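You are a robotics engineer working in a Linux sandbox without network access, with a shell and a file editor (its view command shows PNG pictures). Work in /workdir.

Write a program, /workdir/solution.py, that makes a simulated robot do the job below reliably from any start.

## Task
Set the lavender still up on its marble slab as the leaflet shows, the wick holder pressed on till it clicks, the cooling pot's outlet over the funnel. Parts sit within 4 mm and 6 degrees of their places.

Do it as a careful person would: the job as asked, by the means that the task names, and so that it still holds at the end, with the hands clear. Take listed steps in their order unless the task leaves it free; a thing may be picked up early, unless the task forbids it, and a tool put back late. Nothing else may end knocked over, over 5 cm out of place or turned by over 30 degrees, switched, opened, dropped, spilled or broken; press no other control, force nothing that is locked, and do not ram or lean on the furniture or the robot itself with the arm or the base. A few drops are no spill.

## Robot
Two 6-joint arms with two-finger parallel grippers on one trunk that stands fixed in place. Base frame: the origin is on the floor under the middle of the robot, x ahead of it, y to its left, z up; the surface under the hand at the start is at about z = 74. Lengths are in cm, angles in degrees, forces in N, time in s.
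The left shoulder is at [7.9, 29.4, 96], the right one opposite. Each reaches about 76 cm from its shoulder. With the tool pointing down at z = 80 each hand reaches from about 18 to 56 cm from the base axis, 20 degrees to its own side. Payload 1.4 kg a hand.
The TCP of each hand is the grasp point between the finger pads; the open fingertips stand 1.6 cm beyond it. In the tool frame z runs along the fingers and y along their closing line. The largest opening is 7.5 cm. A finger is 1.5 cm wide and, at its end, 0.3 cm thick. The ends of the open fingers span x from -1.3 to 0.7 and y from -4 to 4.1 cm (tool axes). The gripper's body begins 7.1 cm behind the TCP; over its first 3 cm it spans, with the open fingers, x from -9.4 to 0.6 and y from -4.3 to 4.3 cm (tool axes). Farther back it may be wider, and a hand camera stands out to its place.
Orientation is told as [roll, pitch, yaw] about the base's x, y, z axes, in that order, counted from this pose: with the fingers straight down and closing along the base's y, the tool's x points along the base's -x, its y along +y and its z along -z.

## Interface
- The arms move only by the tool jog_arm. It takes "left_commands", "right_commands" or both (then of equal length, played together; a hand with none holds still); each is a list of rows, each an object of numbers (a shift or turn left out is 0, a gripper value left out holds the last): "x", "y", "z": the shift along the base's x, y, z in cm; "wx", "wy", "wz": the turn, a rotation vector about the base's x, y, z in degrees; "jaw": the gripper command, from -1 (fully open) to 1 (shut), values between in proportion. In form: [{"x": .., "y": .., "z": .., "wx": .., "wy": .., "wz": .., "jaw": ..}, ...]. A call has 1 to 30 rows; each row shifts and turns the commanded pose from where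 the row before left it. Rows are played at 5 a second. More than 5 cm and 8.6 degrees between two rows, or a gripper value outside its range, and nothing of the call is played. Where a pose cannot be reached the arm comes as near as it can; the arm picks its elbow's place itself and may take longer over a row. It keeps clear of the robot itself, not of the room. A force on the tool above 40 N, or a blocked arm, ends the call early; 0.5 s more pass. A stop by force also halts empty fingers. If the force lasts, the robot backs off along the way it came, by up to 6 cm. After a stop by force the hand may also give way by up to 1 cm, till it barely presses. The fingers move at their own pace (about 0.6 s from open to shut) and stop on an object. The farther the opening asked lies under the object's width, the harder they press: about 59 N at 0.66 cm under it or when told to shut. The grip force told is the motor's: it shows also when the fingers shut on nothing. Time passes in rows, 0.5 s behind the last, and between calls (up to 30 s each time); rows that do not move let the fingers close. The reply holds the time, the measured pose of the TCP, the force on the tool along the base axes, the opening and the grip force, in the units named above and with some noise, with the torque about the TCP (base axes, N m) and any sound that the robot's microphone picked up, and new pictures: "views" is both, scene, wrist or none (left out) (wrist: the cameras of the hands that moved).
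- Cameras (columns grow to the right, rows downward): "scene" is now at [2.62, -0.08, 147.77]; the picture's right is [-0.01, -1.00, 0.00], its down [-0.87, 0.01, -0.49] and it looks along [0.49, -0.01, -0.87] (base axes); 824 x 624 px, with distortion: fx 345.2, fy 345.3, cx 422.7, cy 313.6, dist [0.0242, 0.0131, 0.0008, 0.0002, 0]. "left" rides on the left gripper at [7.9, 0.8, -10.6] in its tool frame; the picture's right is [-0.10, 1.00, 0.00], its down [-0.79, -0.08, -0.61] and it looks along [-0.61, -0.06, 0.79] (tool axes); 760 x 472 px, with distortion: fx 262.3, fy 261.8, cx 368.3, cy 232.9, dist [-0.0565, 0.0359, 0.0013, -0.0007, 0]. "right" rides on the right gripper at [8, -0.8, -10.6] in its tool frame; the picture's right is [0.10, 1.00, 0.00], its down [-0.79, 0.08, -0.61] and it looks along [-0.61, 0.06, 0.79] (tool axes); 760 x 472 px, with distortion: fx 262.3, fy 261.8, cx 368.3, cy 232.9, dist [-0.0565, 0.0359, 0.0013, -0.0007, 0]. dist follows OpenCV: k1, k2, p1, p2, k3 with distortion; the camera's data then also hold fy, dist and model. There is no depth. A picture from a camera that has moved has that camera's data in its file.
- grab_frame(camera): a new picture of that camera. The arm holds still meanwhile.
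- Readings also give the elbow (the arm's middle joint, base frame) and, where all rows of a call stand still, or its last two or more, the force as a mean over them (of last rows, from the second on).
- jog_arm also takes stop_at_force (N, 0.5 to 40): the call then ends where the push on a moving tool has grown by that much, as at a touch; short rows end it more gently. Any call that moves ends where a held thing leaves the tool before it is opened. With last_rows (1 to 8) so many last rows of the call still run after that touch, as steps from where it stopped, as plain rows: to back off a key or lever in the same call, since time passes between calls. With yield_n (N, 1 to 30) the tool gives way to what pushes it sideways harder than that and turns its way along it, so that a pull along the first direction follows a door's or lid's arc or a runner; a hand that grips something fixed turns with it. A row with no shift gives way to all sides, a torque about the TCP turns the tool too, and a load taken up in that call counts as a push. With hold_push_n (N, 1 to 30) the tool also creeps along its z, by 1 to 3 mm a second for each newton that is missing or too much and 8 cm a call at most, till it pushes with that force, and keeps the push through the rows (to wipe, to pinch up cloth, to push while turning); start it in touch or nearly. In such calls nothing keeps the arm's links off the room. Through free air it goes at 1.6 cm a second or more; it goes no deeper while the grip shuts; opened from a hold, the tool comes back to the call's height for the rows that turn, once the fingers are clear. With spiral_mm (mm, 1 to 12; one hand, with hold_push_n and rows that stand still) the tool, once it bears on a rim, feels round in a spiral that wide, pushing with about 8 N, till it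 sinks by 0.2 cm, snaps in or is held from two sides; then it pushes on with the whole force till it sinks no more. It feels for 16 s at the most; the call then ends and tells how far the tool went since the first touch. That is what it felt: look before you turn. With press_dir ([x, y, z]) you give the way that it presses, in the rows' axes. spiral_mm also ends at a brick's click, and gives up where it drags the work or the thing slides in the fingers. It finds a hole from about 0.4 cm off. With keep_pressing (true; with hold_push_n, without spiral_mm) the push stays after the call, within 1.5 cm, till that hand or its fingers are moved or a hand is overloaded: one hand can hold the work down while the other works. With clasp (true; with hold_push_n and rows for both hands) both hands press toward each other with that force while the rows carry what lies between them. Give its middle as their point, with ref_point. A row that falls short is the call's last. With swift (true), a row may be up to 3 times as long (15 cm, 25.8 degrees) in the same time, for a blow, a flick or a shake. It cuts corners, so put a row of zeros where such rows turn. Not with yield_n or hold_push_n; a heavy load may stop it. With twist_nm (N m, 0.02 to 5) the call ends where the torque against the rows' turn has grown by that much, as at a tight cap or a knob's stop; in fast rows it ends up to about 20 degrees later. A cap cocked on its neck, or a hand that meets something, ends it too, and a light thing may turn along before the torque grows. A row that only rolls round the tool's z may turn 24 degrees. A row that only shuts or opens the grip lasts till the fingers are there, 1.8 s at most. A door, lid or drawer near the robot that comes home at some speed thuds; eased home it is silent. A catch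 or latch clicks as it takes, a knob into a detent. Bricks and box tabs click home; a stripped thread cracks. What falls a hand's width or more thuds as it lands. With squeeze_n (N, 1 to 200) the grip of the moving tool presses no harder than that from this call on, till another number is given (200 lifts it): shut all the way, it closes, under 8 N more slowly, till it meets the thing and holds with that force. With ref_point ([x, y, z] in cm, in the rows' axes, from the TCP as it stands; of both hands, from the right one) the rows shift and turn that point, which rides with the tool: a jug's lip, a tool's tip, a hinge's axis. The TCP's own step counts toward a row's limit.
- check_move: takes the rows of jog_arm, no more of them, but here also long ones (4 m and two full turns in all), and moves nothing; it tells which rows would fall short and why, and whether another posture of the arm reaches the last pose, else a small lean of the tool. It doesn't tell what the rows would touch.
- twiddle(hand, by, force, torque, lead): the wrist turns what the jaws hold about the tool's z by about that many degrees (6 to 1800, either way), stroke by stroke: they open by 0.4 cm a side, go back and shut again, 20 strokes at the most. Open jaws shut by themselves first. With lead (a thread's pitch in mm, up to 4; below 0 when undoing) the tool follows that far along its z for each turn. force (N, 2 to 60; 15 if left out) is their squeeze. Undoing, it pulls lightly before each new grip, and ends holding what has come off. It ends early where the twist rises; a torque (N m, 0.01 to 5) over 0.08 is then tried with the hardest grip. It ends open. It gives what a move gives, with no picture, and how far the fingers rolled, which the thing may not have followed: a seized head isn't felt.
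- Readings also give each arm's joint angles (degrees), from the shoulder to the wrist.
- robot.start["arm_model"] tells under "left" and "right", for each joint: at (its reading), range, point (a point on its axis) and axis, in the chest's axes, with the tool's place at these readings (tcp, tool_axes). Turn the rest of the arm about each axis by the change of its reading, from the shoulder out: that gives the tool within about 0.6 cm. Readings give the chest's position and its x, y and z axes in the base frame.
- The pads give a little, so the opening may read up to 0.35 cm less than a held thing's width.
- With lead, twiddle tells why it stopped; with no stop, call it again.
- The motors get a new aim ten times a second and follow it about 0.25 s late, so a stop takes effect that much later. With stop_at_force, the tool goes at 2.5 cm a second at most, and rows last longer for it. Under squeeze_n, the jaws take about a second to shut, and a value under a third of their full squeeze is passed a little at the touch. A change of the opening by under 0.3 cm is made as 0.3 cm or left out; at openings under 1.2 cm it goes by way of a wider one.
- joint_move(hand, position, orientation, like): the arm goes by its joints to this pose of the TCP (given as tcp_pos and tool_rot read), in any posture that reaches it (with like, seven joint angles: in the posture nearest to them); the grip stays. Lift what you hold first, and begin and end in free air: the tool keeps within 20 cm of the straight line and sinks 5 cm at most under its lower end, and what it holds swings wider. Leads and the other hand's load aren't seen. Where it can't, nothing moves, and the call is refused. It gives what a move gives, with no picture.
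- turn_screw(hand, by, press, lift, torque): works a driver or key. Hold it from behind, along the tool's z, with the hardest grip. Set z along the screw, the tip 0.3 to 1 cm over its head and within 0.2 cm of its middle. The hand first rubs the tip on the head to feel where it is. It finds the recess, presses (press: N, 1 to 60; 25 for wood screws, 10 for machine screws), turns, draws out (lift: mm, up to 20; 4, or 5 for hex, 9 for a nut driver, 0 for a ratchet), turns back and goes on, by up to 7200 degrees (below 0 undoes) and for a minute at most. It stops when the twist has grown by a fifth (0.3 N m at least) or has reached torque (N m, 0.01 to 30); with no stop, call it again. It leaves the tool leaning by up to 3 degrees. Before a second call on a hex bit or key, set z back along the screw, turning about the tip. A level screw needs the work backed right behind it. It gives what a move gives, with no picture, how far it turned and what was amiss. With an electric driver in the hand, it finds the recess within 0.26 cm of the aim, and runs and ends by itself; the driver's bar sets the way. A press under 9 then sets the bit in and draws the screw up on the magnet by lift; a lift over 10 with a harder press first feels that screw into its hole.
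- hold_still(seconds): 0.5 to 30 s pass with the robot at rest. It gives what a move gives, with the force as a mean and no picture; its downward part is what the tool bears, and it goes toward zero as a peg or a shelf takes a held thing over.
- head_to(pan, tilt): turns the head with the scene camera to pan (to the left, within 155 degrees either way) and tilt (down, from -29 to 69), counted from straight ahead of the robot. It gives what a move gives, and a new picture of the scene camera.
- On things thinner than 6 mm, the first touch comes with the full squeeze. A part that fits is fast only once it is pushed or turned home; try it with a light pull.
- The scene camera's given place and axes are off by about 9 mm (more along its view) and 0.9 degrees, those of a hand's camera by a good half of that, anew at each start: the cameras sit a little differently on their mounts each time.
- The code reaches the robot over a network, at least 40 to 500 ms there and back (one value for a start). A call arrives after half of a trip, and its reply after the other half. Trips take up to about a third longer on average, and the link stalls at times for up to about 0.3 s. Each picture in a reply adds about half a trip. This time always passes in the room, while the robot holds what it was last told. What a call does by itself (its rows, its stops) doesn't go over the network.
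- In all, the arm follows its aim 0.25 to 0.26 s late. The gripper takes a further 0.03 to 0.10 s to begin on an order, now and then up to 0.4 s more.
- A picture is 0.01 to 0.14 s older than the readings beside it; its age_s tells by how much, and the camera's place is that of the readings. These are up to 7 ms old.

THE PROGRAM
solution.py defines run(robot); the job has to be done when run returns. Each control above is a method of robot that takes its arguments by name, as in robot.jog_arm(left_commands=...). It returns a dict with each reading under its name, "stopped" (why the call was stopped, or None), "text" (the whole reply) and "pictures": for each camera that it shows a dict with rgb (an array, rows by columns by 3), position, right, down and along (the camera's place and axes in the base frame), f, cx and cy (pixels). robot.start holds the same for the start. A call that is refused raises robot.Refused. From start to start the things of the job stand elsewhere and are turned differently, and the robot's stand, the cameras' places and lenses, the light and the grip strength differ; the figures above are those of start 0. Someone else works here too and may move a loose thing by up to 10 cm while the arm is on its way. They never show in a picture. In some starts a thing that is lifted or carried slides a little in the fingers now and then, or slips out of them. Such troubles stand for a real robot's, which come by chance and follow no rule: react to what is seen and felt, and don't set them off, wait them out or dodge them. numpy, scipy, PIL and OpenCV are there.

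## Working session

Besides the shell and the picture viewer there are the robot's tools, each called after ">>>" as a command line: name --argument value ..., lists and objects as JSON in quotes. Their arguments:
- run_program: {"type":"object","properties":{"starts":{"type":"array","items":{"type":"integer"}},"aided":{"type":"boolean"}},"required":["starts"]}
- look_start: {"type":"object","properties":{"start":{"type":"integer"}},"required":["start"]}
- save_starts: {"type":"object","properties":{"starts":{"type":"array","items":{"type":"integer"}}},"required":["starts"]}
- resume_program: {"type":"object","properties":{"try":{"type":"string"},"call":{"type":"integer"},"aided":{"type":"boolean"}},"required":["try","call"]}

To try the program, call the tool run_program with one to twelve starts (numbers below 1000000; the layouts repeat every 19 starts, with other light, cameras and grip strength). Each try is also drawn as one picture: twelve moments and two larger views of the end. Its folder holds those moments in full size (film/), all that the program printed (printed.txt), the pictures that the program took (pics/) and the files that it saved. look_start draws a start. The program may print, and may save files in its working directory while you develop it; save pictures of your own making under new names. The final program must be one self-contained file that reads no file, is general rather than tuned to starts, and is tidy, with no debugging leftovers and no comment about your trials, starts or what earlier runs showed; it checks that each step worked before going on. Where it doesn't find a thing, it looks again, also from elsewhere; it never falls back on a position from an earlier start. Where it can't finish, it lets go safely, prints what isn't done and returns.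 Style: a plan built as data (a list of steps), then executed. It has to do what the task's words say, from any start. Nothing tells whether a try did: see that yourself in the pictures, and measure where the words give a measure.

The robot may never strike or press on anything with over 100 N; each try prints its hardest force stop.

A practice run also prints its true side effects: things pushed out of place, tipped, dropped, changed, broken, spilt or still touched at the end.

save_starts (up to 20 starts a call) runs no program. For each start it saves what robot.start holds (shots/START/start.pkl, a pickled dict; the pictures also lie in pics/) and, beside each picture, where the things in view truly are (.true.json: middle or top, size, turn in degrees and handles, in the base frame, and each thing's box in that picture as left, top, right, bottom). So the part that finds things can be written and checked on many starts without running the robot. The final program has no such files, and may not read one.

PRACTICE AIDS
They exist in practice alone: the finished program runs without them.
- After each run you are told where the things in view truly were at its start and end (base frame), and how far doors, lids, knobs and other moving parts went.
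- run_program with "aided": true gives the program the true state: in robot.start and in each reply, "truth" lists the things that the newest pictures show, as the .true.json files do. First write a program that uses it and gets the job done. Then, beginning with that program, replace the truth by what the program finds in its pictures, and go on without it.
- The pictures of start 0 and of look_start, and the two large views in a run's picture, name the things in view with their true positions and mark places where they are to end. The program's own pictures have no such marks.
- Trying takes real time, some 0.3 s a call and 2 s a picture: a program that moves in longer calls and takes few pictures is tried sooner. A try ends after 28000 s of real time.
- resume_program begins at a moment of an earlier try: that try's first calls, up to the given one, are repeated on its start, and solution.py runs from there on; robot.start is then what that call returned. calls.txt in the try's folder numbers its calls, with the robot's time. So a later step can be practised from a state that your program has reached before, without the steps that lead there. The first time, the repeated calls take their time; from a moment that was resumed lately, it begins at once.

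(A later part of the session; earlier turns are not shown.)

>>> run_program --starts '[0,3,10]' --aided true

```text
start 0: the program ran to its end; ended at 226 s after 171 calls; force stops 0; side effects: none; picture: runs/006_start0/film.png
truly, at the start (base frame, cm): marble slab middle [42.3, -1.5, 75.0], turned -89.0 degrees; spirit burner middle [42.2, 45.5, 75.6], turned 84.0 degrees; iron trivet middle [46.1, 26.9, 76.9], turned 87.0 degrees; copper boiler middle [30.5, 38.3, 77.7], turned 32.0 degrees; copper column middle [34.1, 22.7, 76.8], turned 107.0 degrees; lavender sieve middle [56.4, 23.6, 77.0], turned 87.0 degrees; onion dome middle [57.9, 7.6, 77.3], turned 147.0 degrees; scent flask middle [33.2, -25.2, 76.5], turned -1.0 degrees; little funnel middle [30.2, -19.0, 75.4], turned 141.0 degrees; walnut pedestal middle [53.9, -3.6, 77.5], turned 4.0 degrees; cooling pot middle [44.4, -38.0, 77.7], turned 66.0 degrees; cooling coil middle [33.5, -42.2, 79.2], turned -99.0 degrees; swan neck pipe middle [58.8, -37.1, 79.4], turned -89.0 degrees; still thermometer middle [60.8, -22.9, 75.1], turned 95.0 degrees; wick holder middle [32.1, 12.2, 74.9], turned -21.0 degrees; pipe holder middle [56.3, -37.2, 77.2], turned -89.0 degrees
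truly, at the end (base frame, cm): marble slab middle [42.3, -1.5, 75.0], turned -89.0 degrees; spirit burner middle [42.2, 45.5, 75.6], turned 84.0 degrees; iron trivet middle [46.1, 26.9, 76.9], turned 87.0 degrees; copper boiler middle [30.5, 38.3, 77.7], turned 32.0 degrees; copper column middle [34.1, 22.7, 76.8], turned 107.0 degrees; lavender sieve middle [56.4, 23.6, 77.0], turned 87.0 degrees; onion dome middle [57.9, 7.6, 77.3], turned 147.0 degrees; scent flask middle [33.2, -25.2, 76.5], turned -1.0 degrees; little funnel middle [30.2, -19.0, 75.4], turned 141.0 degrees; walnut pedestal middle [53.9, -3.6, 77.5], turned 4.0 degrees; cooling pot middle [44.4, -38.0, 77.7], turned 66.0 degrees; cooling coil middle [33.5, -42.2, 79.2], turned -99.0 degrees; swan neck pipe middle [58.8, -37.1, 79.4], turned -89.0 degrees; still thermometer middle [60.8, -22.9, 75.1], turned 95.0 degrees; wick holder middle [32.1, 12.2, 74.9], turned -21.0 degrees; pipe holder middle [56.3, -37.2, 77.2], turned -89.0 degrees
 2.4 2.4 2.4 2.4] [2.03 1.15 1.49 1.46 1.41 1.72] [-0.38 -0.46 -0.49 -0.14  0.24 -0.12]
[2.8 2.8 2.8 2.8 2.8 2.8] [2.43 1.65 1.86 1.93 1.89 2.04] [-0.21 -0.78 -0.71 -0.08  0.08 -0.09]
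[3.2 3.2 3.2 3.2 3.2 3.2] [3.05 1.81 2.52 2.18 2.44 2.57] [-0.22 -0.49 -0.46 -0.08  0.11 -0.06]
[2.8 2.8 2.8 2.8 2.8 2.8] [2.91 1.84 2.5  2.17 2.45 2.62] [-0.24 -0.32 -0.48 -0.22  0.16 -0.06]
[2.4 2.4 2.4 2.4 2.4 2.4] [2.72 1.79 2.52 2.2  2.43 2.53] [ 0.19 -0.08 -0.04  0.01 -0.13  0.01]
[2. 2. 2. 2. 2. 2.] [2.29 1.77 2.54 2.19 2.32 2.51] [ 0.17  0.32  0.77  0.44 -0.12  0.1 ]
[1.6 1.6 1.6 1.6 1.6 1.6] [2.1  1.68 2.58 2.14 2.36 2.22] [ 0.21  0.56  0.87  0.39 -0.08  0.07]
[1.2 1.2 1.2 1.2 1.2 1.2] [1.62 1.76 2.4  2.21 2.17 1.85] [ 0.37  0.52  0.8   0.37 -0.17  0.08]
[0.8 0.8 0.8 0.8 0.8 0.8] [1.25 1.62 2.31 1.8  1.93 1.48] [ 0.09  0.54  0.71  0.28 -0.04  0.05]
[0.4 0.4 0.4 0.4 0.4 0.4] [0.99 1.62 2.18 1.2  1.53 1.31] [-0.17  0.95  0.9   0.2   0.1   0.04]
[0. 0. 0. 0. 0. 0.] [0.6  1.3  1.84 0.83 1.19 0.92] [ 0.25  0.47  0.41  0.06 -0.07  0.04]
[-0.4 -0.4 -0.4 -0.4 -0.4 -0.4] [0.29 0.99 1.31 0.54 0.76 0.6 ] [ 0.19  0.48  0.55  0.15 -0.09  0.07]
[-0.8 -0.8 -0.8 -0.8 -0.8 -0.8] [-0.25  0.79  0.42  0.2   0.29  0.17] [ 0.37  0.68  0.47 -0.05 -0.16  0.1 ]
[-1.2 -1.2 -1.2 -1.2 -1.2 -1.2] [-0.67  0.27  0.26 -0.23 -0.04 -0.34] [ 0.05  0.85  0.59 -0.03 -0.01  0.07]
[-1.6 -1.6 -1.6 -1.6 -1.6 -1.6] [-1.11 -0.47  0.19 -0.73 -0.48 -0.58] [ 0.39  0.78  0.54 -0.03 -0.21  0.13]
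[-2. -2. -2. -2. -2. -2.] [-1.31 -0.53 -0.36 -1.04 -0.77 -1.15] [0.01 0.66 0.51 0.02 0.04 0.07]
[-2.4 -2.4 -2.4 -2.4 -2.4 -2.4] [-1.67 -1.01 -0.56 -1.65 -1.01 -1.31] [-0.24  0.77  0.63  0.09  0.12  0.06]
[-2. -2. -2. -2. -2. -2.] [-1.66 -1.02 -0.58 -1.73 -1.15 -1.4 ] [-0.43  0.48  0.39  0.    0.24 -0.06]
[-1.6 -1.6 -1.6 -1.6 -1.6 -1.6] [-1.46 -1.04 -0.56 -1.73 -1.15 -1.4 ] [ 0.02  0.17 -0.41 -0.49  0.02  0.02]
[-1.2 -1.2 -1.2 -1.2 -1.2 -1.2] [-1.36 -1.03 -0.55 -1.75 -1.11 -1.31] [ 0.07  0.08 -0.64 -0.68 -0.02 -0.04]
[-0.8 -0.8 -0.8 -0.8 -0.8 -0.8] [-0.81 -0.96 -0.65 -1.62 -0.99 -1.25] [-0.33 -0.45 -0.46 -0.14  0.16 -0.1 ]
[-0.4 -0.4 -0.4 -0.4 -0.4 -0.4] [-0.83 -0.93 -0.57 -1.62 -1.06 -1.18] [-0.31 -0.59 -0.9  -0.45  0.16 -0.09]
[0. 0. 0. 0. 0. 0.] [-0.33 -0.83 -0.52 -1.38 -0.81 -0.81] [ 0.13 -0.81 -0.74 -0.15 -0.08  0.  ]
[0.4 0.4 0.4 0.4 0.4 0.4] [ 0.28 -0.69 -0.36 -1.06 -0.18  0.04] [-0.22 -0.35 -0.45 -0.18  0.11 -0.11]
[0.8 0.8 0.8 0.8 0.8 0.8] [ 0.55 -0.26  0.16 -0.7   0.09  0.41] [-0.27 -0.75 -0.78 -0.23  0.13 -0.13]

start 3: the program ran to its end; ended at 259 s after 171 calls; force stops 0; side effects: none; picture: runs/006_start3/film.png
truly, at the start (base frame, cm): marble slab middle [47.2, 3.2, 75.0], turned 5.0 degrees; spirit burner middle [62.1, 17.9, 75.6], turned 169.0 degrees; iron trivet middle [37.4, 17.8, 76.9], turned 90.0 degrees; copper boiler middle [51.7, 19.3, 77.7], turned -109.0 degrees; copper column middle [35.8, 30.6, 76.8], turned 55.0 degrees; lavender sieve middle [46.2, 47.9, 77.0], turned -63.0 degrees; onion dome middle [63.0, 31.7, 77.3], turned -84.0 degrees; scent flask middle [54.6, -17.0, 76.5], turned -62.0 degrees; little funnel middle [48.7, -52.3, 75.4], turned -66.0 degrees; walnut pedestal middle [37.8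, -25.3, 77.5], turned -84.0 degrees; cooling pot middle [49.2, -32.7, 77.7], turned -94.0 degrees; cooling coil middle [38.7, -40.5, 79.2], turned -3.0 degrees; swan neck pipe middle [66.7, -40.7, 79.4], turned -104.0 degrees; still thermometer middle [60.4, -24.2, 75.1], turned -75.0 degrees; wick holder middle [47.7, 33.7, 74.9], turned -63.0 degrees
truly, at the end (base frame, cm): marble slab middle [47.2, 3.2, 75.0], turned 5.0 degrees; spirit burner middle [62.1, 17.9, 75.6], turned 169.0 degrees; iron trivet middle [37.4, 17.8, 76.9], turned 90.0 degrees; copper boiler middle [51.7, 19.3, 77.7], turned -109.0 degrees; copper column middle [35.8, 30.6, 76.8], turned 55.0 degrees; lavender sieve middle [46.2, 47.9, 77.0], turned -63.0 degrees; onion dome middle [63.0, 31.7, 77.3], turned -84.0 degrees; scent flask middle [54.6, -17.0, 76.5], turned -62.0 degrees; little funnel middle [48.7, -52.3, 75.4], turned -66.0 degrees; walnut pedestal middle [37.8, -25.3, 77.5], turned -84.0 degrees; cooling pot middle [49.2, -32.7, 77.7], turned -94.0 degrees; cooling coil middle [38.7, -40.5, 79.2], turned -3.0 degrees; swan neck pipe middle [66.7, -40.7, 79.4], turned -104.0 degrees; still thermometer middle [60.4, -24.2, 75.1], turned -75.0 degrees; wick holder middle [47.7, 33.7, 74.9], turned -63.0 degrees
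.4 2.4 2.4] [2.01 1.27 1.26 1.36 1.36 1.5 ] [-0.33 -0.5  -0.35  0.03  0.16 -0.1 ]
[2.8 2.8 2.8 2.8 2.8 2.8] [2.16 1.55 1.98 1.49 1.6  1.96] [-0.16 -0.6  -0.49 -0.04  0.07 -0.07]
[3.2 3.2 3.2 3.2 3.2 3.2] [2.64 1.93 2.33 2.01 1.98 2.26] [-0.14 -0.55 -0.53 -0.1   0.06 -0.08]
[2.8 2.8 2.8 2.8 2.8 2.8] [2.67 1.96 2.36 2.06 2.18 2.29] [ 0.18 -0.02  0.29  0.26 -0.1   0.01]
[2.4 2.4 2.4 2.4 2.4 2.4] [2.53 2.07 2.24 2.07 2.17 2.25] [ 0.3  -0.19 -0.5  -0.32 -0.13 -0.01]
[2. 2. 2. 2. 2. 2.] [2.31 2.1  2.18 2.08 2.04 2.14] [-0.01  0.37  0.76  0.41 -0.04  0.  ]
[1.6 1.6 1.6 1.6 1.6 1.6] [2.17 2.01 2.2  2.06 2.04 2.09] [ 0.22  0.37  0.61  0.31 -0.14  0.06]
[1.2 1.2 1.2 1.2 1.2 1.2] [1.88 2.   2.12 2.04 2.05 2.1 ] [ 0.37  0.15  0.24  0.14 -0.18  0.1 ]
[0.8 0.8 0.8 0.8 0.8 0.8] [1.32 1.93 1.88 2.04 1.91 1.84] [ 0.32  0.9   1.21  0.5  -0.12  0.12]
[0.4 0.4 0.4 0.4 0.4 0.4] [1.2  1.85 1.9  1.39 1.83 1.71] [ 0.1   0.6   0.47 -0.01 -0.02  0.1 ]
[0. 0. 0. 0. 0. 0.] [0.46 1.8  1.11 1.36 1.11 1.08] [ 0.1   0.56  0.51  0.1  -0.05  0.08]
[-0.4 -0.4 -0.4 -0.4 -0.4 -0.4] [0.12 1.07 0.97 0.71 0.73 0.82] [ 0.45  0.58  0.64  0.22 -0.24  0.14]
[-0.8 -0.8 -0.8 -0.8 -0.8 -0.8] [-0.39  0.75  0.77  0.19  0.27  0.13] [ 0.4   0.86  0.91  0.23 -0.15  0.1 ]
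[-1.2 -1.2 -1.2 -1.2 -1.2 -1.2] [-0.53  0.43  0.23 -0.05 -0.   -0.21] [ 0.17  0.76  0.47 -0.09 -0.05  0.09]
[-1.6 -1.6 -1.6 -1.6 -1.6 -1.6] [-0.84  0.11 -0.51 -0.41 -0.22 -0.43] [ 0.13  0.81  0.75  0.17 -0.03  0.08]
[-2. -2. -2. -2. -2. -2.] [-1.23 -0.13 -1.05 -0.64 -0.4  -0.71] [ 0.28  0.66  0.81  0.32 -0.14  0.13]
[-2.4 -2.4 -2.4 -2.4 -2.4 -2.4] [-1.79 -0.61 -1.53 -0.89 -0.98 -1.23] [ 0.38  0.51  0.13 -0.21 -0.16  0.1 ]
[-2. -2. -2. -2. -2. -2.] [-1.87 -0.82 -1.39 -1.23 -1.21 -1.31] [ 0.04  0.23 -0.37 -0.46 -0.01  0.07]
[-1.6 -1.6 -1.6 -1.6 -1.6 -1.6] [-1.75 -0.76 -1.51 -1.06 -1.24 -1.38] [ 0.05 -0.02 -0.6  -0.51 -0.01  0.03]
[-1.2 -1.2 -1.2 -1.2 -1.2 -1.2] [-1.53 -0.76 -1.42 -1.15 -1.19 -1.28] [-0.34  0.08 -0.22 -0.28  0.19 -0.08]
[-0.8 -0.8 -0.8 -0.8 -0.8 -0.8] [-1.28 -0.67 -1.51 -1.04 -1.04 -1.14] [-0.21 -0.48 -1.01 -0.59  0.11 -0.06]
[-0.4 -0.4 -0.4 -0.4 -0.4 -0.4] [-0.95 -0.67 -1.1  -1.06 -1.03 -1.1 ] [-0.26 -0.54 -0.9  -0.49  0.12 -0.09]
[0. 0. 0. 0. 0. 0.] [-0.2  -0.75 -0.76 -1.12 -0.94 -0.88] [-0.15  0.01 -0.23 -0.25  0.02 -0.08]
[0.4 0.4 0.4 0.4 0.4 0.4] [-0.12 -0.65 -0.59 -0.59 -0.68 -0.42] [-0.41 -0.13 -0.02  0.02  0.16 -0.12]
[0.8 0.8 0.8 0.8 0.8 0.8] [ 0.34 -0.25 -0.14 -0.31 -0.12  0.12] [-0.44 -0.51 -0.54 -0.19  0.22 -0.14]

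start 10: the program ran to its end; ended at 203 s after 171 calls; force stops 0; side effects: none; picture: runs/006_start10/film.png
truly, at the start (base frame, cm): marble slab middle [46.1, -13.7, 75.0], turned -87.0 degrees; spirit burner middle [43.3, 40.5, 75.6], turned -68.0 degrees; iron trivet middle [44.1, 14.3, 76.9], turned 82.0 degrees; copper boiler middle [56.3, 14.7, 77.7], turned -88.0 degrees; copper column middle [67.9, 27.1, 76.8], turned 163.0 degrees; lavender sieve middle [33.0, 22.7, 77.0], turned 168.0 degrees; onion dome middle [55.5, 26.1, 77.3], turned 91.0 degrees; scent flask middle [42.3, -37.6, 76.5], turned -73.0 degrees; little funnel middle [50.5, -37.7, 75.4], turned -24.0 degrees; walnut pedestal middle [33.2, -23.1, 77.5], turned -175.0 degrees; cooling pot middle [61.5, -18.0, 77.7], turned 68.0 degrees; cooling coil middle [36.3, -53.1, 79.2], turned -56.0 degrees; swan neck pipe middle [63.5, -43.0, 79.4], turned -90.0 degrees; still thermometer middle [76.6, -38.8, 75.1], turned 100.0 degrees; wick holder middle [61.1, 0.0, 74.9], turned -10.0 degrees; pipe holder middle [61.0, -43.0, 77.2], turned -90.0 degrees
truly, at the end (base frame, cm): marble slab middle [46.1, -13.7, 75.0], turned -87.0 degrees; spirit burner middle [43.3, 40.5, 75.6], turned -68.0 degrees; iron trivet middle [44.1, 14.3, 76.9], turned 82.0 degrees; copper boiler middle [56.3, 14.7, 77.7], turned -88.0 degrees; copper column middle [67.9, 27.1, 76.8], turned 163.0 degrees; lavender sieve middle [33.0, 22.7, 77.0], turned 168.0 degrees; onion dome middle [55.5, 26.1, 77.3], turned 91.0 degrees; scent flask middle [42.3, -37.6, 76.5], turned -73.0 degrees; little funnel middle [50.5, -37.7, 75.4], turned -24.0 degrees; walnut pedestal middle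 [33.2, -23.1, 77.5], turned -175.0 degrees; cooling pot middle [61.5, -18.0, 77.7], turned 68.0 degrees; cooling coil middle [36.3, -53.1, 79.2], turned -56.0 degrees; swan neck pipe middle [63.5, -43.0, 79.4], turned -90.0 degrees; still thermometer middle [76.6, -38.8, 75.1], turned 100.0 degrees; wick holder middle [61.1, 0.0, 74.9], turned -10.0 degrees; pipe holder middle [61.0, -43.0, 77.2], turned -90.0 degrees
 2.4] [2.07 1.61 1.42 1.07 1.49 1.66] [-0.26 -0.3  -0.22 -0.02  0.14 -0.1 ]
[2.8 2.8 2.8 2.8 2.8 2.8] [2.5  1.74 2.   1.3  1.89 1.9 ] [-0.23 -0.41 -0.52 -0.25  0.09 -0.06]
[3.2 3.2 3.2 3.2 3.2 3.2] [3.08 2.05 2.6  1.77 2.5  2.79] [-0.12 -0.4  -0.34 -0.09  0.04 -0.08]
[2.8 2.8 2.8 2.8 2.8 2.8] [2.89 2.23 2.59 2.   2.44 2.7 ] [ 0.01 -0.17 -0.21 -0.14 -0.01 -0.03]
[2.4 2.4 2.4 2.4 2.4 2.4] [2.7  2.25 2.54 2.02 2.42 2.62] [ 0.23  0.03  0.49  0.38 -0.14  0.  ]
[2. 2. 2. 2. 2. 2.] [2.25 2.16 2.62 1.92 2.34 2.66] [ 0.1   0.05 -0.1  -0.14 -0.03  0.07]
[1.6 1.6 1.6 1.6 1.6 1.6] [1.78 2.17 2.52 2.   2.26 2.3 ] [ 0.08  0.29  0.34  0.08 -0.05  0.09]
[1.2 1.2 1.2 1.2 1.2 1.2] [1.64 2.11 2.53 1.94 2.23 2.17] [ 0.04  0.49  0.61  0.23 -0.02  0.06]
[0.8 0.8 0.8 0.8 0.8 0.8] [0.83 1.96 2.34 1.9  1.54 1.27] [ 0.37  0.47  0.38  0.03 -0.16  0.13]
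[0.4 0.4 0.4 0.4 0.4 0.4] [0.61 1.38 1.93 1.67 1.28 1.13] [ 0.05  0.48  0.16 -0.15  0.01  0.08]
[0. 0. 0. 0. 0. 0.] [0.16 1.34 1.22 1.48 0.69 0.59] [-0.08  0.81  0.72  0.08  0.07  0.03]
[-0.4 -0.4 -0.4 -0.4 -0.4 -0.4] [-0.2   1.15  0.57  1.3   0.29  0.43] [-0.01  0.41  0.46  0.19  0.01  0.05]
[-0.8 -0.8 -0.8 -0.8 -0.8 -0.8] [-0.44  0.77  0.14  0.89  0.15 -0.2 ] [ 0.07  0.33  0.15 -0.03 -0.01  0.04]
[-1.2 -1.2 -1.2 -1.2 -1.2 -1.2] [-0.9   0.29 -0.16  0.56 -0.33 -0.27] [ 0.31  0.65  0.65  0.2  -0.16  0.11]
[-1.6 -1.6 -1.6 -1.6 -1.6 -1.6] [-1.08 -0.12 -0.49  0.19 -0.59 -0.83] [ 0.22  0.7   0.67  0.17 -0.07  0.08]
[-2. -2. -2. -2. -2. -2.] [-1.8  -0.7  -0.69 -0.43 -1.17 -1.14] [ 0.45  0.56  0.33 -0.04 -0.2   0.16]
[-2.4 -2.4 -2.4 -2.4 -2.4 -2.4] [-2.   -1.19 -0.92 -0.91 -1.44 -1.61] [ 0.37  1.17  0.91  0.06 -0.19  0.13]
[-2. -2. -2. -2. -2. -2.] [-1.98 -1.15 -1.06 -1.02 -1.57 -1.69] [ 0.18  0.85  1.08  0.4  -0.1   0.04]
[-1.6 -1.6 -1.6 -1.6 -1.6 -1.6] [-1.73 -1.21 -0.91 -1.11 -1.45 -1.64] [ 0.    0.7   0.7   0.15  0.05 -0.01]
[-1.2 -1.2 -1.2 -1.2 -1.2 -1.2] [-1.49 -1.09 -1.05 -0.99 -1.44 -1.61] [-0.35  0.08 -0.02 -0.06  0.14 -0.04]
[-0.8 -0.8 -0.8 -0.8 -0.8 -0.8] [-0.83 -1.16 -0.91 -1.06 -1.36 -1.18] [-0.08  0.19  0.18  0.01  0.03 -0.08]
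[-0.4 -0.4 -0.4 -0.4 -0.4 -0.4] [-0.79 -1.09 -0.96 -0.99 -1.38 -1.24] [ 0.09 -0.57 -0.52 -0.09 -0.07 -0.08]
[0. 0. 0. 0. 0. 0.] [-0.33 -1.1  -0.57 -1.06 -1.03 -0.62] [-0.29 -0.51 -0.98 -0.6   0.1  -0.08]
[0.4 0.4 0.4 0.4 0.4 0.4] [-0.09 -0.68 -0.18 -0.86 -0.71 -0.48] [-0.29 -0.41 -0.43 -0.16  0.14 -0.11]
[0.8 0.8 0.8 0.8 0.8 0.8] [ 0.26 -0.35  0.23 -0.69 -0.25 -0.24] [ 0.1  -0.58 -0.39 -0.01 -0.06 -0.05]
```

```bash
cd /workdir; ls runs; cat runs/006*/printed.txt
```

```text
002_start1
003_start0
004_start4
005_start0
006_start0
006_start10
006_start3
[0.4 0.4 0.4 0.4 0.4 0.4] [ 0.3   0.9  -0.11  0.9  -0.53 -0.16] [ 0.23 -0.49 -1.32 -0.84 -0.13 -0.03]
[0.8 0.8 0.8 0.8 0.8 0.8] [ 0.44  0.9   0.54  0.95 -0.29  0.07] [-0.16 -0.43 -1.58 -1.13  0.06 -0.07]
[1.2 1.2 1.2 1.2 1.2 1.2] [0.81 0.95 0.72 0.95 0.29 0.33] [-0.02 -0.55 -0.81 -0.36 -0.03 -0.05]
[1.6 1.6 1.6 1.6 1.6 1.6] [1.09 1.01 0.79 1.04 0.58 0.99] [-0.41 -0.51 -0.93 -0.52  0.17 -0.1 ]
[2. 2. 2. 2. 2. 2.] [1.56 0.99 1.35 1.04 1.13 1.26] [-0.35 -0.73 -0.86 -0.28  0.19 -0.1 ]
[2.4 2.4 2.4 2.4 2.4 2.4] [2.03 1.15 1.49 1.46 1.41 1.72] [-0.38 -0.46 -0.49 -0.14  0.24 -0.12]
[2.8 2.8 2.8 2.8 2.8 2.8] [2.43 1.65 1.86 1.93 1.89 2.04] [-0.21 -0.78 -0.71 -0.08  0.08 -0.09]
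[3.2 3.2 3.2 3.2 3.2 3.2] [3.05 1.81 2.52 2.18 2.44 2.57] [-0.22 -0.49 -0.46 -0.08  0.11 -0.06]
[2.8 2.8 2.8 2.8 2.8 2.8] [2.91 1.84 2.5  2.17 2.45 2.62] [-0.24 -0.32 -0.48 -0.22  0.16 -0.06]
[2.4 2.4 2.4 2.4 2.4 2.4] [2.72 1.79 2.52 2.2  2.43 2.53] [ 0.19 -0.08 -0.04  0.01 -0.13  0.01]
[2. 2. 2. 2. 2. 2.] [2.29 1.77 2.54 2.19 2.32 2.51] [ 0.17  0.32  0.77  0.44 -0.12  0.1 ]
[1.6 1.6 1.6 1.6 1.6 1.6] [2.1  1.68 2.58 2.14 2.36 2.22] [ 0.21  0.56  0.87  0.39 -0.08  0.07]
[1.2 1.2 1.2 1.2 1.2 1.2] [1.62 1.76 2.4  2.21 2.17 1.85] [ 0.37  0.52  0.8   0.37 -0.17  0.08]
[0.8 0.8 0.8 0.8 0.8 0.8] [1.25 1.62 2.31 1.8  1.93 1.48] [ 0.09  0.54  0.71  0.28 -0.04  0.05]
[0.4 0.4 0.4 0.4 0.4 0.4] [0.99 1.62 2.18 1.2  1.53 1.31] [-0.17  0.95  0.9   0.2   0.1   0.04]
[0. 0. 0. 0. 0. 0.] [0.6  1.3  1.84 0.83 1.19 0.92] [ 0.25  0.47  0.41  0.06 -0.07  0.04]
[-0.4 -0.4 -0.4 -0.4 -0.4 -0.4] [0.29 0.99 1.31 0.54 0.76 0.6 ] [ 0.19  0.48  0.55  0.15 -0.09  0.07]
[-0.8 -0.8 -0.8 -0.8 -0.8 -0.8] [-0.25  0.79  0.42  0.2   0.29  0.17] [ 0.37  0.68  0.47 -0.05 -0.16  0.1 ]
[-1.2 -1.2 -1.2 -1.2 -1.2 -1.2] [-0.67  0.27  0.26 -0.23 -0.04 -0.34] [ 0.05  0.85  0.59 -0.03 -0.01  0.07]
[-1.6 -1.6 -1.6 -1.6 -1.6 -1.6] [-1.11 -0.47  0.19 -0.73 -0.48 -0.58] [ 0.39  0.78  0.54 -0.03 -0.21  0.13]
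[-2. -2. -2. -2. -2. -2.] [-1.31 -0.53 -0.36 -1.04 -0.77 -1.15] [0.01 0.66 0.51 0.02 0.04 0.07]
[-2.4 -2.4 -2.4 -2.4 -2.4 -2.4] [-1.67 -1.01 -0.56 -1.65 -1.01 -1.31] [-0.24  0.77  0.63  0.09  0.12  0.06]
[-2. -2. -2. -2. -2. -2.] [-1.66 -1.02 -0.58 -1.73 -1.15 -1.4 ] [-0.43  0.48  0.39  0.    0.24 -0.06]
[-1.6 -1.6 -1.6 -1.6 -1.6 -1.6] [-1.46 -1.04 -0.56 -1.73 -1.15 -1.4 ] [ 0.02  0.17 -0.41 -0.49  0.02  0.02]
[-1.2 -1.2 -1.2 -1.2 -1.2 -1.2] [-1.36 -1.03 -0.55 -1.75 -1.11 -1.31] [ 0.07  0.08 -0.64 -0.68 -0.02 -0.04]
[-0.8 -0.8 -0.8 -0.8 -0.8 -0.8] [-0.81 -0.96 -0.65 -1.62 -0.99 -1.25] [-0.33 -0.45 -0.46 -0.14  0.16 -0.1 ]
[-0.4 -0.4 -0.4 -0.4 -0.4 -0.4] [-0.83 -0.93 -0.57 -1.62 -1.06 -1.18] [-0.31 -0.59 -0.9  -0.45  0.16 -0.09]
[0. 0. 0. 0. 0. 0.] [-0.33 -0.83 -0.52 -1.38 -0.81 -0.81] [ 0.13 -0.81 -0.74 -0.15 -0.08  0.  ]
[0.4 0.4 0.4 0.4 0.4 0.4] [ 0.28 -0.69 -0.36 -1.06 -0.18  0.04] [-0.22 -0.35 -0.45 -0.18  0.11 -0.11]
[0.8 0.8 0.8 0.8 0.8 0.8] [ 0.55 -0.26  0.16 -0.7   0.09  0.41] [-0.27 -0.75 -0.78 -0.23  0.13 -0.13]
[0.4 0.4 0.4 0.4 0.4 0.4] [ 0.49  1.   -0.16 -0.96 -0.57 -0.2 ] [ 0.02 -0.31 -1.18 -0.95 -0.03 -0.08]
[0.8 0.8 0.8 0.8 0.8 0.8] [ 0.61  1.02 -0.03 -0.51 -0.35 -0.08] [-0.18 -0.77 -1.34 -0.77  0.05 -0.05]
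[1.2 1.2 1.2 1.2 1.2 1.2] [ 0.88  1.08  0.34 -0.1   0.27  0.38] [-0.41 -0.5  -0.88 -0.52  0.21 -0.14]
[1.6 1.6 1.6 1.6 1.6 1.6] [1.37 1.1  1.22 0.13 0.7  0.96] [-0.07 -0.12 -0.42 -0.38  0.04 -0.07]
[2. 2. 2. 2. 2. 2.] [1.57 1.14 1.26 0.67 1.08 1.36] [-0.21 -0.51 -0.3   0.03  0.07 -0.09]
[2.4 2.4 2.4 2.4 2.4 2.4] [2.07 1.61 1.42 1.07 1.49 1.66] [-0.26 -0.3  -0.22 -0.02  0.14 -0.1 ]
[2.8 2.8 2.8 2.8 2.8 2.8] [2.5  1.74 2.   1.3  1.89 1.9 ] [-0.23 -0.41 -0.52 -0.25  0.09 -0.06]
[3.2 3.2 3.2 3.2 3.2 3.2] [3.08 2.05 2.6  1.77 2.5  2.79] [-0.12 -0.4  -0.34 -0.09  0.04 -0.08]
[2.8 2.8 2.8 2.8 2.8 2.8] [2.89 2.23 2.59 2.   2.44 2.7 ] [ 0.01 -0.17 -0.21 -0.14 -0.01 -0.03]
[2.4 2.4 2.4 2.4 2.4 2.4] [2.7  2.25 2.54 2.02 2.42 2.62] [ 0.23  0.03  0.49  0.38 -0.14  0.  ]
[2. 2. 2. 2. 2. 2.] [2.25 2.16 2.62 1.92 2.34 2.66] [ 0.1   0.05 -0.1  -0.14 -0.03  0.07]
[1.6 1.6 1.6 1.6 1.6 1.6] [1.78 2.17 2.52 2.   2.26 2.3 ] [ 0.08  0.29  0.34  0.08 -0.05  0.09]
[1.2 1.2 1.2 1.2 1.2 1.2] [1.64 2.11 2.53 1.94 2.23 2.17] [ 0.04  0.49  0.61  0.23 -0.02  0.06]
[0.8 0.8 0.8 0.8 0.8 0.8] [0.83 1.96 2.34 1.9  1.54 1.27] [ 0.37  0.47  0.38  0.03 -0.16  0.13]
[0.4 0.4 0.4 0.4 0.4 0.4] [0.61 1.38 1.93 1.67 1.28 1.13] [ 0.05  0.48  0.16 -0.15  0.01  0.08]
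[0. 0. 0. 0. 0. 0.] [0.16 1.34 1.22 1.48 0.69 0.59] [-0.08  0.81  0.72  0.08  0.07  0.03]
[-0.4 -0.4 -0.4 -0.4 -0.4 -0.4] [-0.2   1.15  0.57  1.3   0.29  0.43] [-0.01  0.41  0.46  0.19  0.01  0.05]
[-0.8 -0.8 -0.8 -0.8 -0.8 -0.8] [-0.44  0.77  0.14  0.89  0.15 -0.2 ] [ 0.07  0.33  0.15 -0.03 -0.01  0.04]
[-1.2 -1.2 -1.2 -1.2 -1.2 -1.2] [-0.9   0.29 -0.16  0.56 -0.33 -0.27] [ 0.31  0.65  0.65  0.2  -0.16  0.11]
[-1.6 -1.6 -1.6 -1.6 -1.6 -1.6] [-1.08 -0.12 -0.49  0.19 -0.59 -0.83] [ 0.22  0.7   0.67  0.17 -0.07  0.08]
[-2. -2. -2. -2. -2. -2.] [-1.8  -0.7  -0.69 -0.43 -1.17 -1.14] [ 0.45  0.56  0.33 -0.04 -0.2   0.16]
[-2.4 -2.4 -2.4 -2.4 -2.4 -2.4] [-2.   -1.19 -0.92 -0.91 -1.44 -1.61] [ 0.37  1.17  0.91  0.06 -0.19  0.13]
[-2. -2. -2. -2. -2. -2.] [-1.98 -1.15 -1.06 -1.02 -1.57 -1.69] [ 0.18  0.85  1.08  0.4  -0.1   0.04]
[-1.6 -1.6 -1.6 -1.6 -1.6 -1.6] [-1.73 -1.21 -0.91 -1.11 -1.45 -1.64] [ 0.    0.7   0.7   0.15  0.05 -0.01]
[-1.2 -1.2 -1.2 -1.2 -1.2 -1.2] [-1.49 -1.09 -1.05 -0.99 -1.44 -1.61] [-0.35  0.08 -0.02 -0.06  0.14 -0.04]
[-0.8 -0.8 -0.8 -0.8 -0.8 -0.8] [-0.83 -1.16 -0.91 -1.06 -1.36 -1.18] [-0.08  0.19  0.18  0.01  0.03 -0.08]
[-0.4 -0.4 -0.4 -0.4 -0.4 -0.4] [-0.79 -1.09 -0.96 -0.99 -1.38 -1.24] [ 0.09 -0.57 -0.52 -0.09 -0.07 -0.08]
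[0. 0. 0. 0. 0. 0.] [-0.33 -1.1  -0.57 -1.06 -1.03 -0.62] [-0.29 -0.51 -0.98 -0.6   0.1  -0.08]
[0.4 0.4 0.4 0.4 0.4 0.4] [-0.09 -0.68 -0.18 -0.86 -0.71 -0.48] [-0.29 -0.41 -0.43 -0.16  0.14 -0.11]
[0.8 0.8 0.8 0.8 0.8 0.8] [ 0.26 -0.35  0.23 -0.69 -0.25 -0.24] [ 0.1  -0.58 -0.39 -0.01 -0.06 -0.05]
[0.4 0.4 0.4 0.4 0.4 0.4] [ 0.48  1.15 -0.18  0.81 -0.93 -0.47] [ 0.18 -0.31 -0.98 -0.67 -0.12 -0.05]
[0.8 0.8 0.8 0.8 0.8 0.8] [ 0.67  1.11 -0.08  0.75 -0.48 -0.01] [ 0.21 -0.59 -1.14 -0.61 -0.11 -0.06]
[1.2 1.2 1.2 1.2 1.2 1.2] [0.82 1.19 0.36 0.76 0.04 0.15] [-0.05 -0.64 -0.72 -0.23 -0.02 -0.06]
[1.6 1.6 1.6 1.6 1.6 1.6] [1.11 1.16 1.02 0.74 0.36 0.63] [-0.41 -0.41 -0.74 -0.4   0.2  -0.17]
[2. 2. 2. 2. 2. 2.] [1.57 1.2  1.12 1.04 0.83 1.26] [-0.22 -0.36 -0.31 -0.06  0.08 -0.07]
[2.4 2.4 2.4 2.4 2.4 2.4] [2.01 1.27 1.26 1.36 1.36 1.5 ] [-0.33 -0.5  -0.35  0.03  0.16 -0.1 ]
[2.8 2.8 2.8 2.8 2.8 2.8] [2.16 1.55 1.98 1.49 1.6  1.96] [-0.16 -0.6  -0.49 -0.04  0.07 -0.07]
[3.2 3.2 3.2 3.2 3.2 3.2] [2.64 1.93 2.33 2.01 1.98 2.26] [-0.14 -0.55 -0.53 -0.1   0.06 -0.08]
[2.8 2.8 2.8 2.8 2.8 2.8] [2.67 1.96 2.36 2.06 2.18 2.29] [ 0.18 -0.02  0.29  0.26 -0.1   0.01]
[2.4 2.4 2.4 2.4 2.4 2.4] [2.53 2.07 2.24 2.07 2.17 2.25] [ 0.3  -0.19 -0.5  -0.32 -0.13 -0.01]
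[2. 2. 2. 2. 2. 2.] [2.31 2.1  2.18 2.08 2.04 2.14] [-0.01  0.37  0.76  0.41 -0.04  0.  ]
[1.6 1.6 1.6 1.6 1.6 1.6] [2.17 2.01 2.2  2.06 2.04 2.09] [ 0.22  0.37  0.61  0.31 -0.14  0.06]
[1.2 1.2 1.2 1.2 1.2 1.2] [1.88 2.   2.12 2.04 2.05 2.1 ] [ 0.37  0.15  0.24  0.14 -0.18  0.1 ]
[0.8 0.8 0.8 0.8 0.8 0.8] [1.32 1.93 1.88 2.04 1.91 1.84] [ 0.32  0.9   1.21  0.5  -0.12  0.12]
[0.4 0.4 0.4 0.4 0.4 0.4] [1.2  1.85 1.9  1.39 1.83 1.71] [ 0.1   0.6   0.47 -0.01 -0.02  0.1 ]
[0. 0. 0. 0. 0. 0.] [0.46 1.8  1.11 1.36 1.11 1.08] [ 0.1   0.56  0.51  0.1  -0.05  0.08]
[-0.4 -0.4 -0.4 -0.4 -0.4 -0.4] [0.12 1.07 0.97 0.71 0.73 0.82] [ 0.45  0.58  0.64  0.22 -0.24  0.14]
[-0.8 -0.8 -0.8 -0.8 -0.8 -0.8] [-0.39  0.75  0.77  0.19  0.27  0.13] [ 0.4   0.86  0.91  0.23 -0.15  0.1 ]
[-1.2 -1.2 -1.2 -1.2 -1.2 -1.2] [-0.53  0.43  0.23 -0.05 -0.   -0.21] [ 0.17  0.76  0.47 -0.09 -0.05  0.09]
[-1.6 -1.6 -1.6 -1.6 -1.6 -1.6] [-0.84  0.11 -0.51 -0.41 -0.22 -0.43] [ 0.13  0.81  0.75  0.17 -0.03  0.08]
[-2. -2. -2. -2. -2. -2.] [-1.23 -0.13 -1.05 -0.64 -0.4  -0.71] [ 0.28  0.66  0.81  0.32 -0.14  0.13]
[-2.4 -2.4 -2.4 -2.4 -2.4 -2.4] [-1.79 -0.61 -1.53 -0.89 -0.98 -1.23] [ 0.38  0.51  0.13 -0.21 -0.16  0.1 ]
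[-2. -2. -2. -2. -2. -2.] [-1.87 -0.82 -1.39 -1.23 -1.21 -1.31] [ 0.04  0.23 -0.37 -0.46 -0.01  0.07]
[-1.6 -1.6 -1.6 -1.6 -1.6 -1.6] [-1.75 -0.76 -1.51 -1.06 -1.24 -1.38] [ 0.05 -0.02 -0.6  -0.51 -0.01  0.03]
[-1.2 -1.2 -1.2 -1.2 -1.2 -1.2] [-1.53 -0.76 -1.42 -1.15 -1.19 -1.28] [-0.34  0.08 -0.22 -0.28  0.19 -0.08]
[-0.8 -0.8 -0.8 -0.8 -0.8 -0.8] [-1.28 -0.67 -1.51 -1.04 -1.04 -1.14] [-0.21 -0.48 -1.01 -0.59  0.11 -0.06]
[-0.4 -0.4 -0.4 -0.4 -0.4 -0.4] [-0.95 -0.67 -1.1  -1.06 -1.03 -1.1 ] [-0.26 -0.54 -0.9  -0.49  0.12 -0.09]
[0. 0. 0. 0. 0. 0.] [-0.2  -0.75 -0.76 -1.12 -0.94 -0.88] [-0.15  0.01 -0.23 -0.25  0.02 -0.08]
[0.4 0.4 0.4 0.4 0.4 0.4] [-0.12 -0.65 -0.59 -0.59 -0.68 -0.42] [-0.41 -0.13 -0.02  0.02  0.16 -0.12]
[0.8 0.8 0.8 0.8 0.8 0.8] [ 0.34 -0.25 -0.14 -0.31 -0.12  0.12] [-0.44 -0.51 -0.54 -0.19  0.22 -0.14]
```

```bash
cd /workdir/runs; for r in 006_start0 006_start3 006_start10; do ls -l --time-style=full-iso $r | awk '{print $7,$9}' | tr '\n' ' '; ls -l --time-style=full-iso $r/pics | awk '{print $7}' | sed -n '2p;12p;$p' | tr '\n' ' '; echo; done; ps aux --sort=-%cpu | head -5
```

```text
  00:00:00.000000000 calls.txt 09:51:31.784045620 film 00:00:00.000000000 film.png 09:51:12.244046498 log.pkl 09:50:57.891190585 pics 09:46:31.728059096 printed.txt 09:40:42.392208082 solution.py 00:00:00.000000000 00:00:00.000000000 00:00:00.000000000 
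  00:00:00.000000000 calls.txt 09:52:40.304042543 film 00:00:00.000000000 film.png 09:52:18.544043520 log.pkl 09:52:05.435162888 pics 09:47:24.756537884 printed.txt 09:40:41.973038298 solution.py 00:00:00.000000000 00:00:00.000000000 00:00:00.000000000 
  00:00:00.000000000 calls.txt 09:50:40.612047918 film 00:00:00.000000000 film.png 09:50:19.172048881 log.pkl 09:50:07.968767515 pics 09:46:01.564919448 printed.txt 09:40:41.549682934 solution.py 00:00:00.000000000 00:00:00.000000000 00:00:00.000000000 
USER       PID %CPU %MEM    VSZ   RSS TTY      STAT START   TIME COMMAND
root         1  0.4  0.3  65120 12728 ?        S<Ll 09:06   0:11 /process_api --firecracker-init --addr 0.0.0.0:2024 --max-ws-buffer-size 32768 --block-local-connections --log-vsock-port 5002 --control-vsock-port 5001 --listen-vsock-port 2024 --tcp-readiness-only --auth-required
root       676  0.3  0.0      0     0 ?        I    09:06   0:11 [kdamond.0]
root      1085  0.0  0.0      0     0 ?        I    09:22   0:00 [kworker/1:2-events]
```

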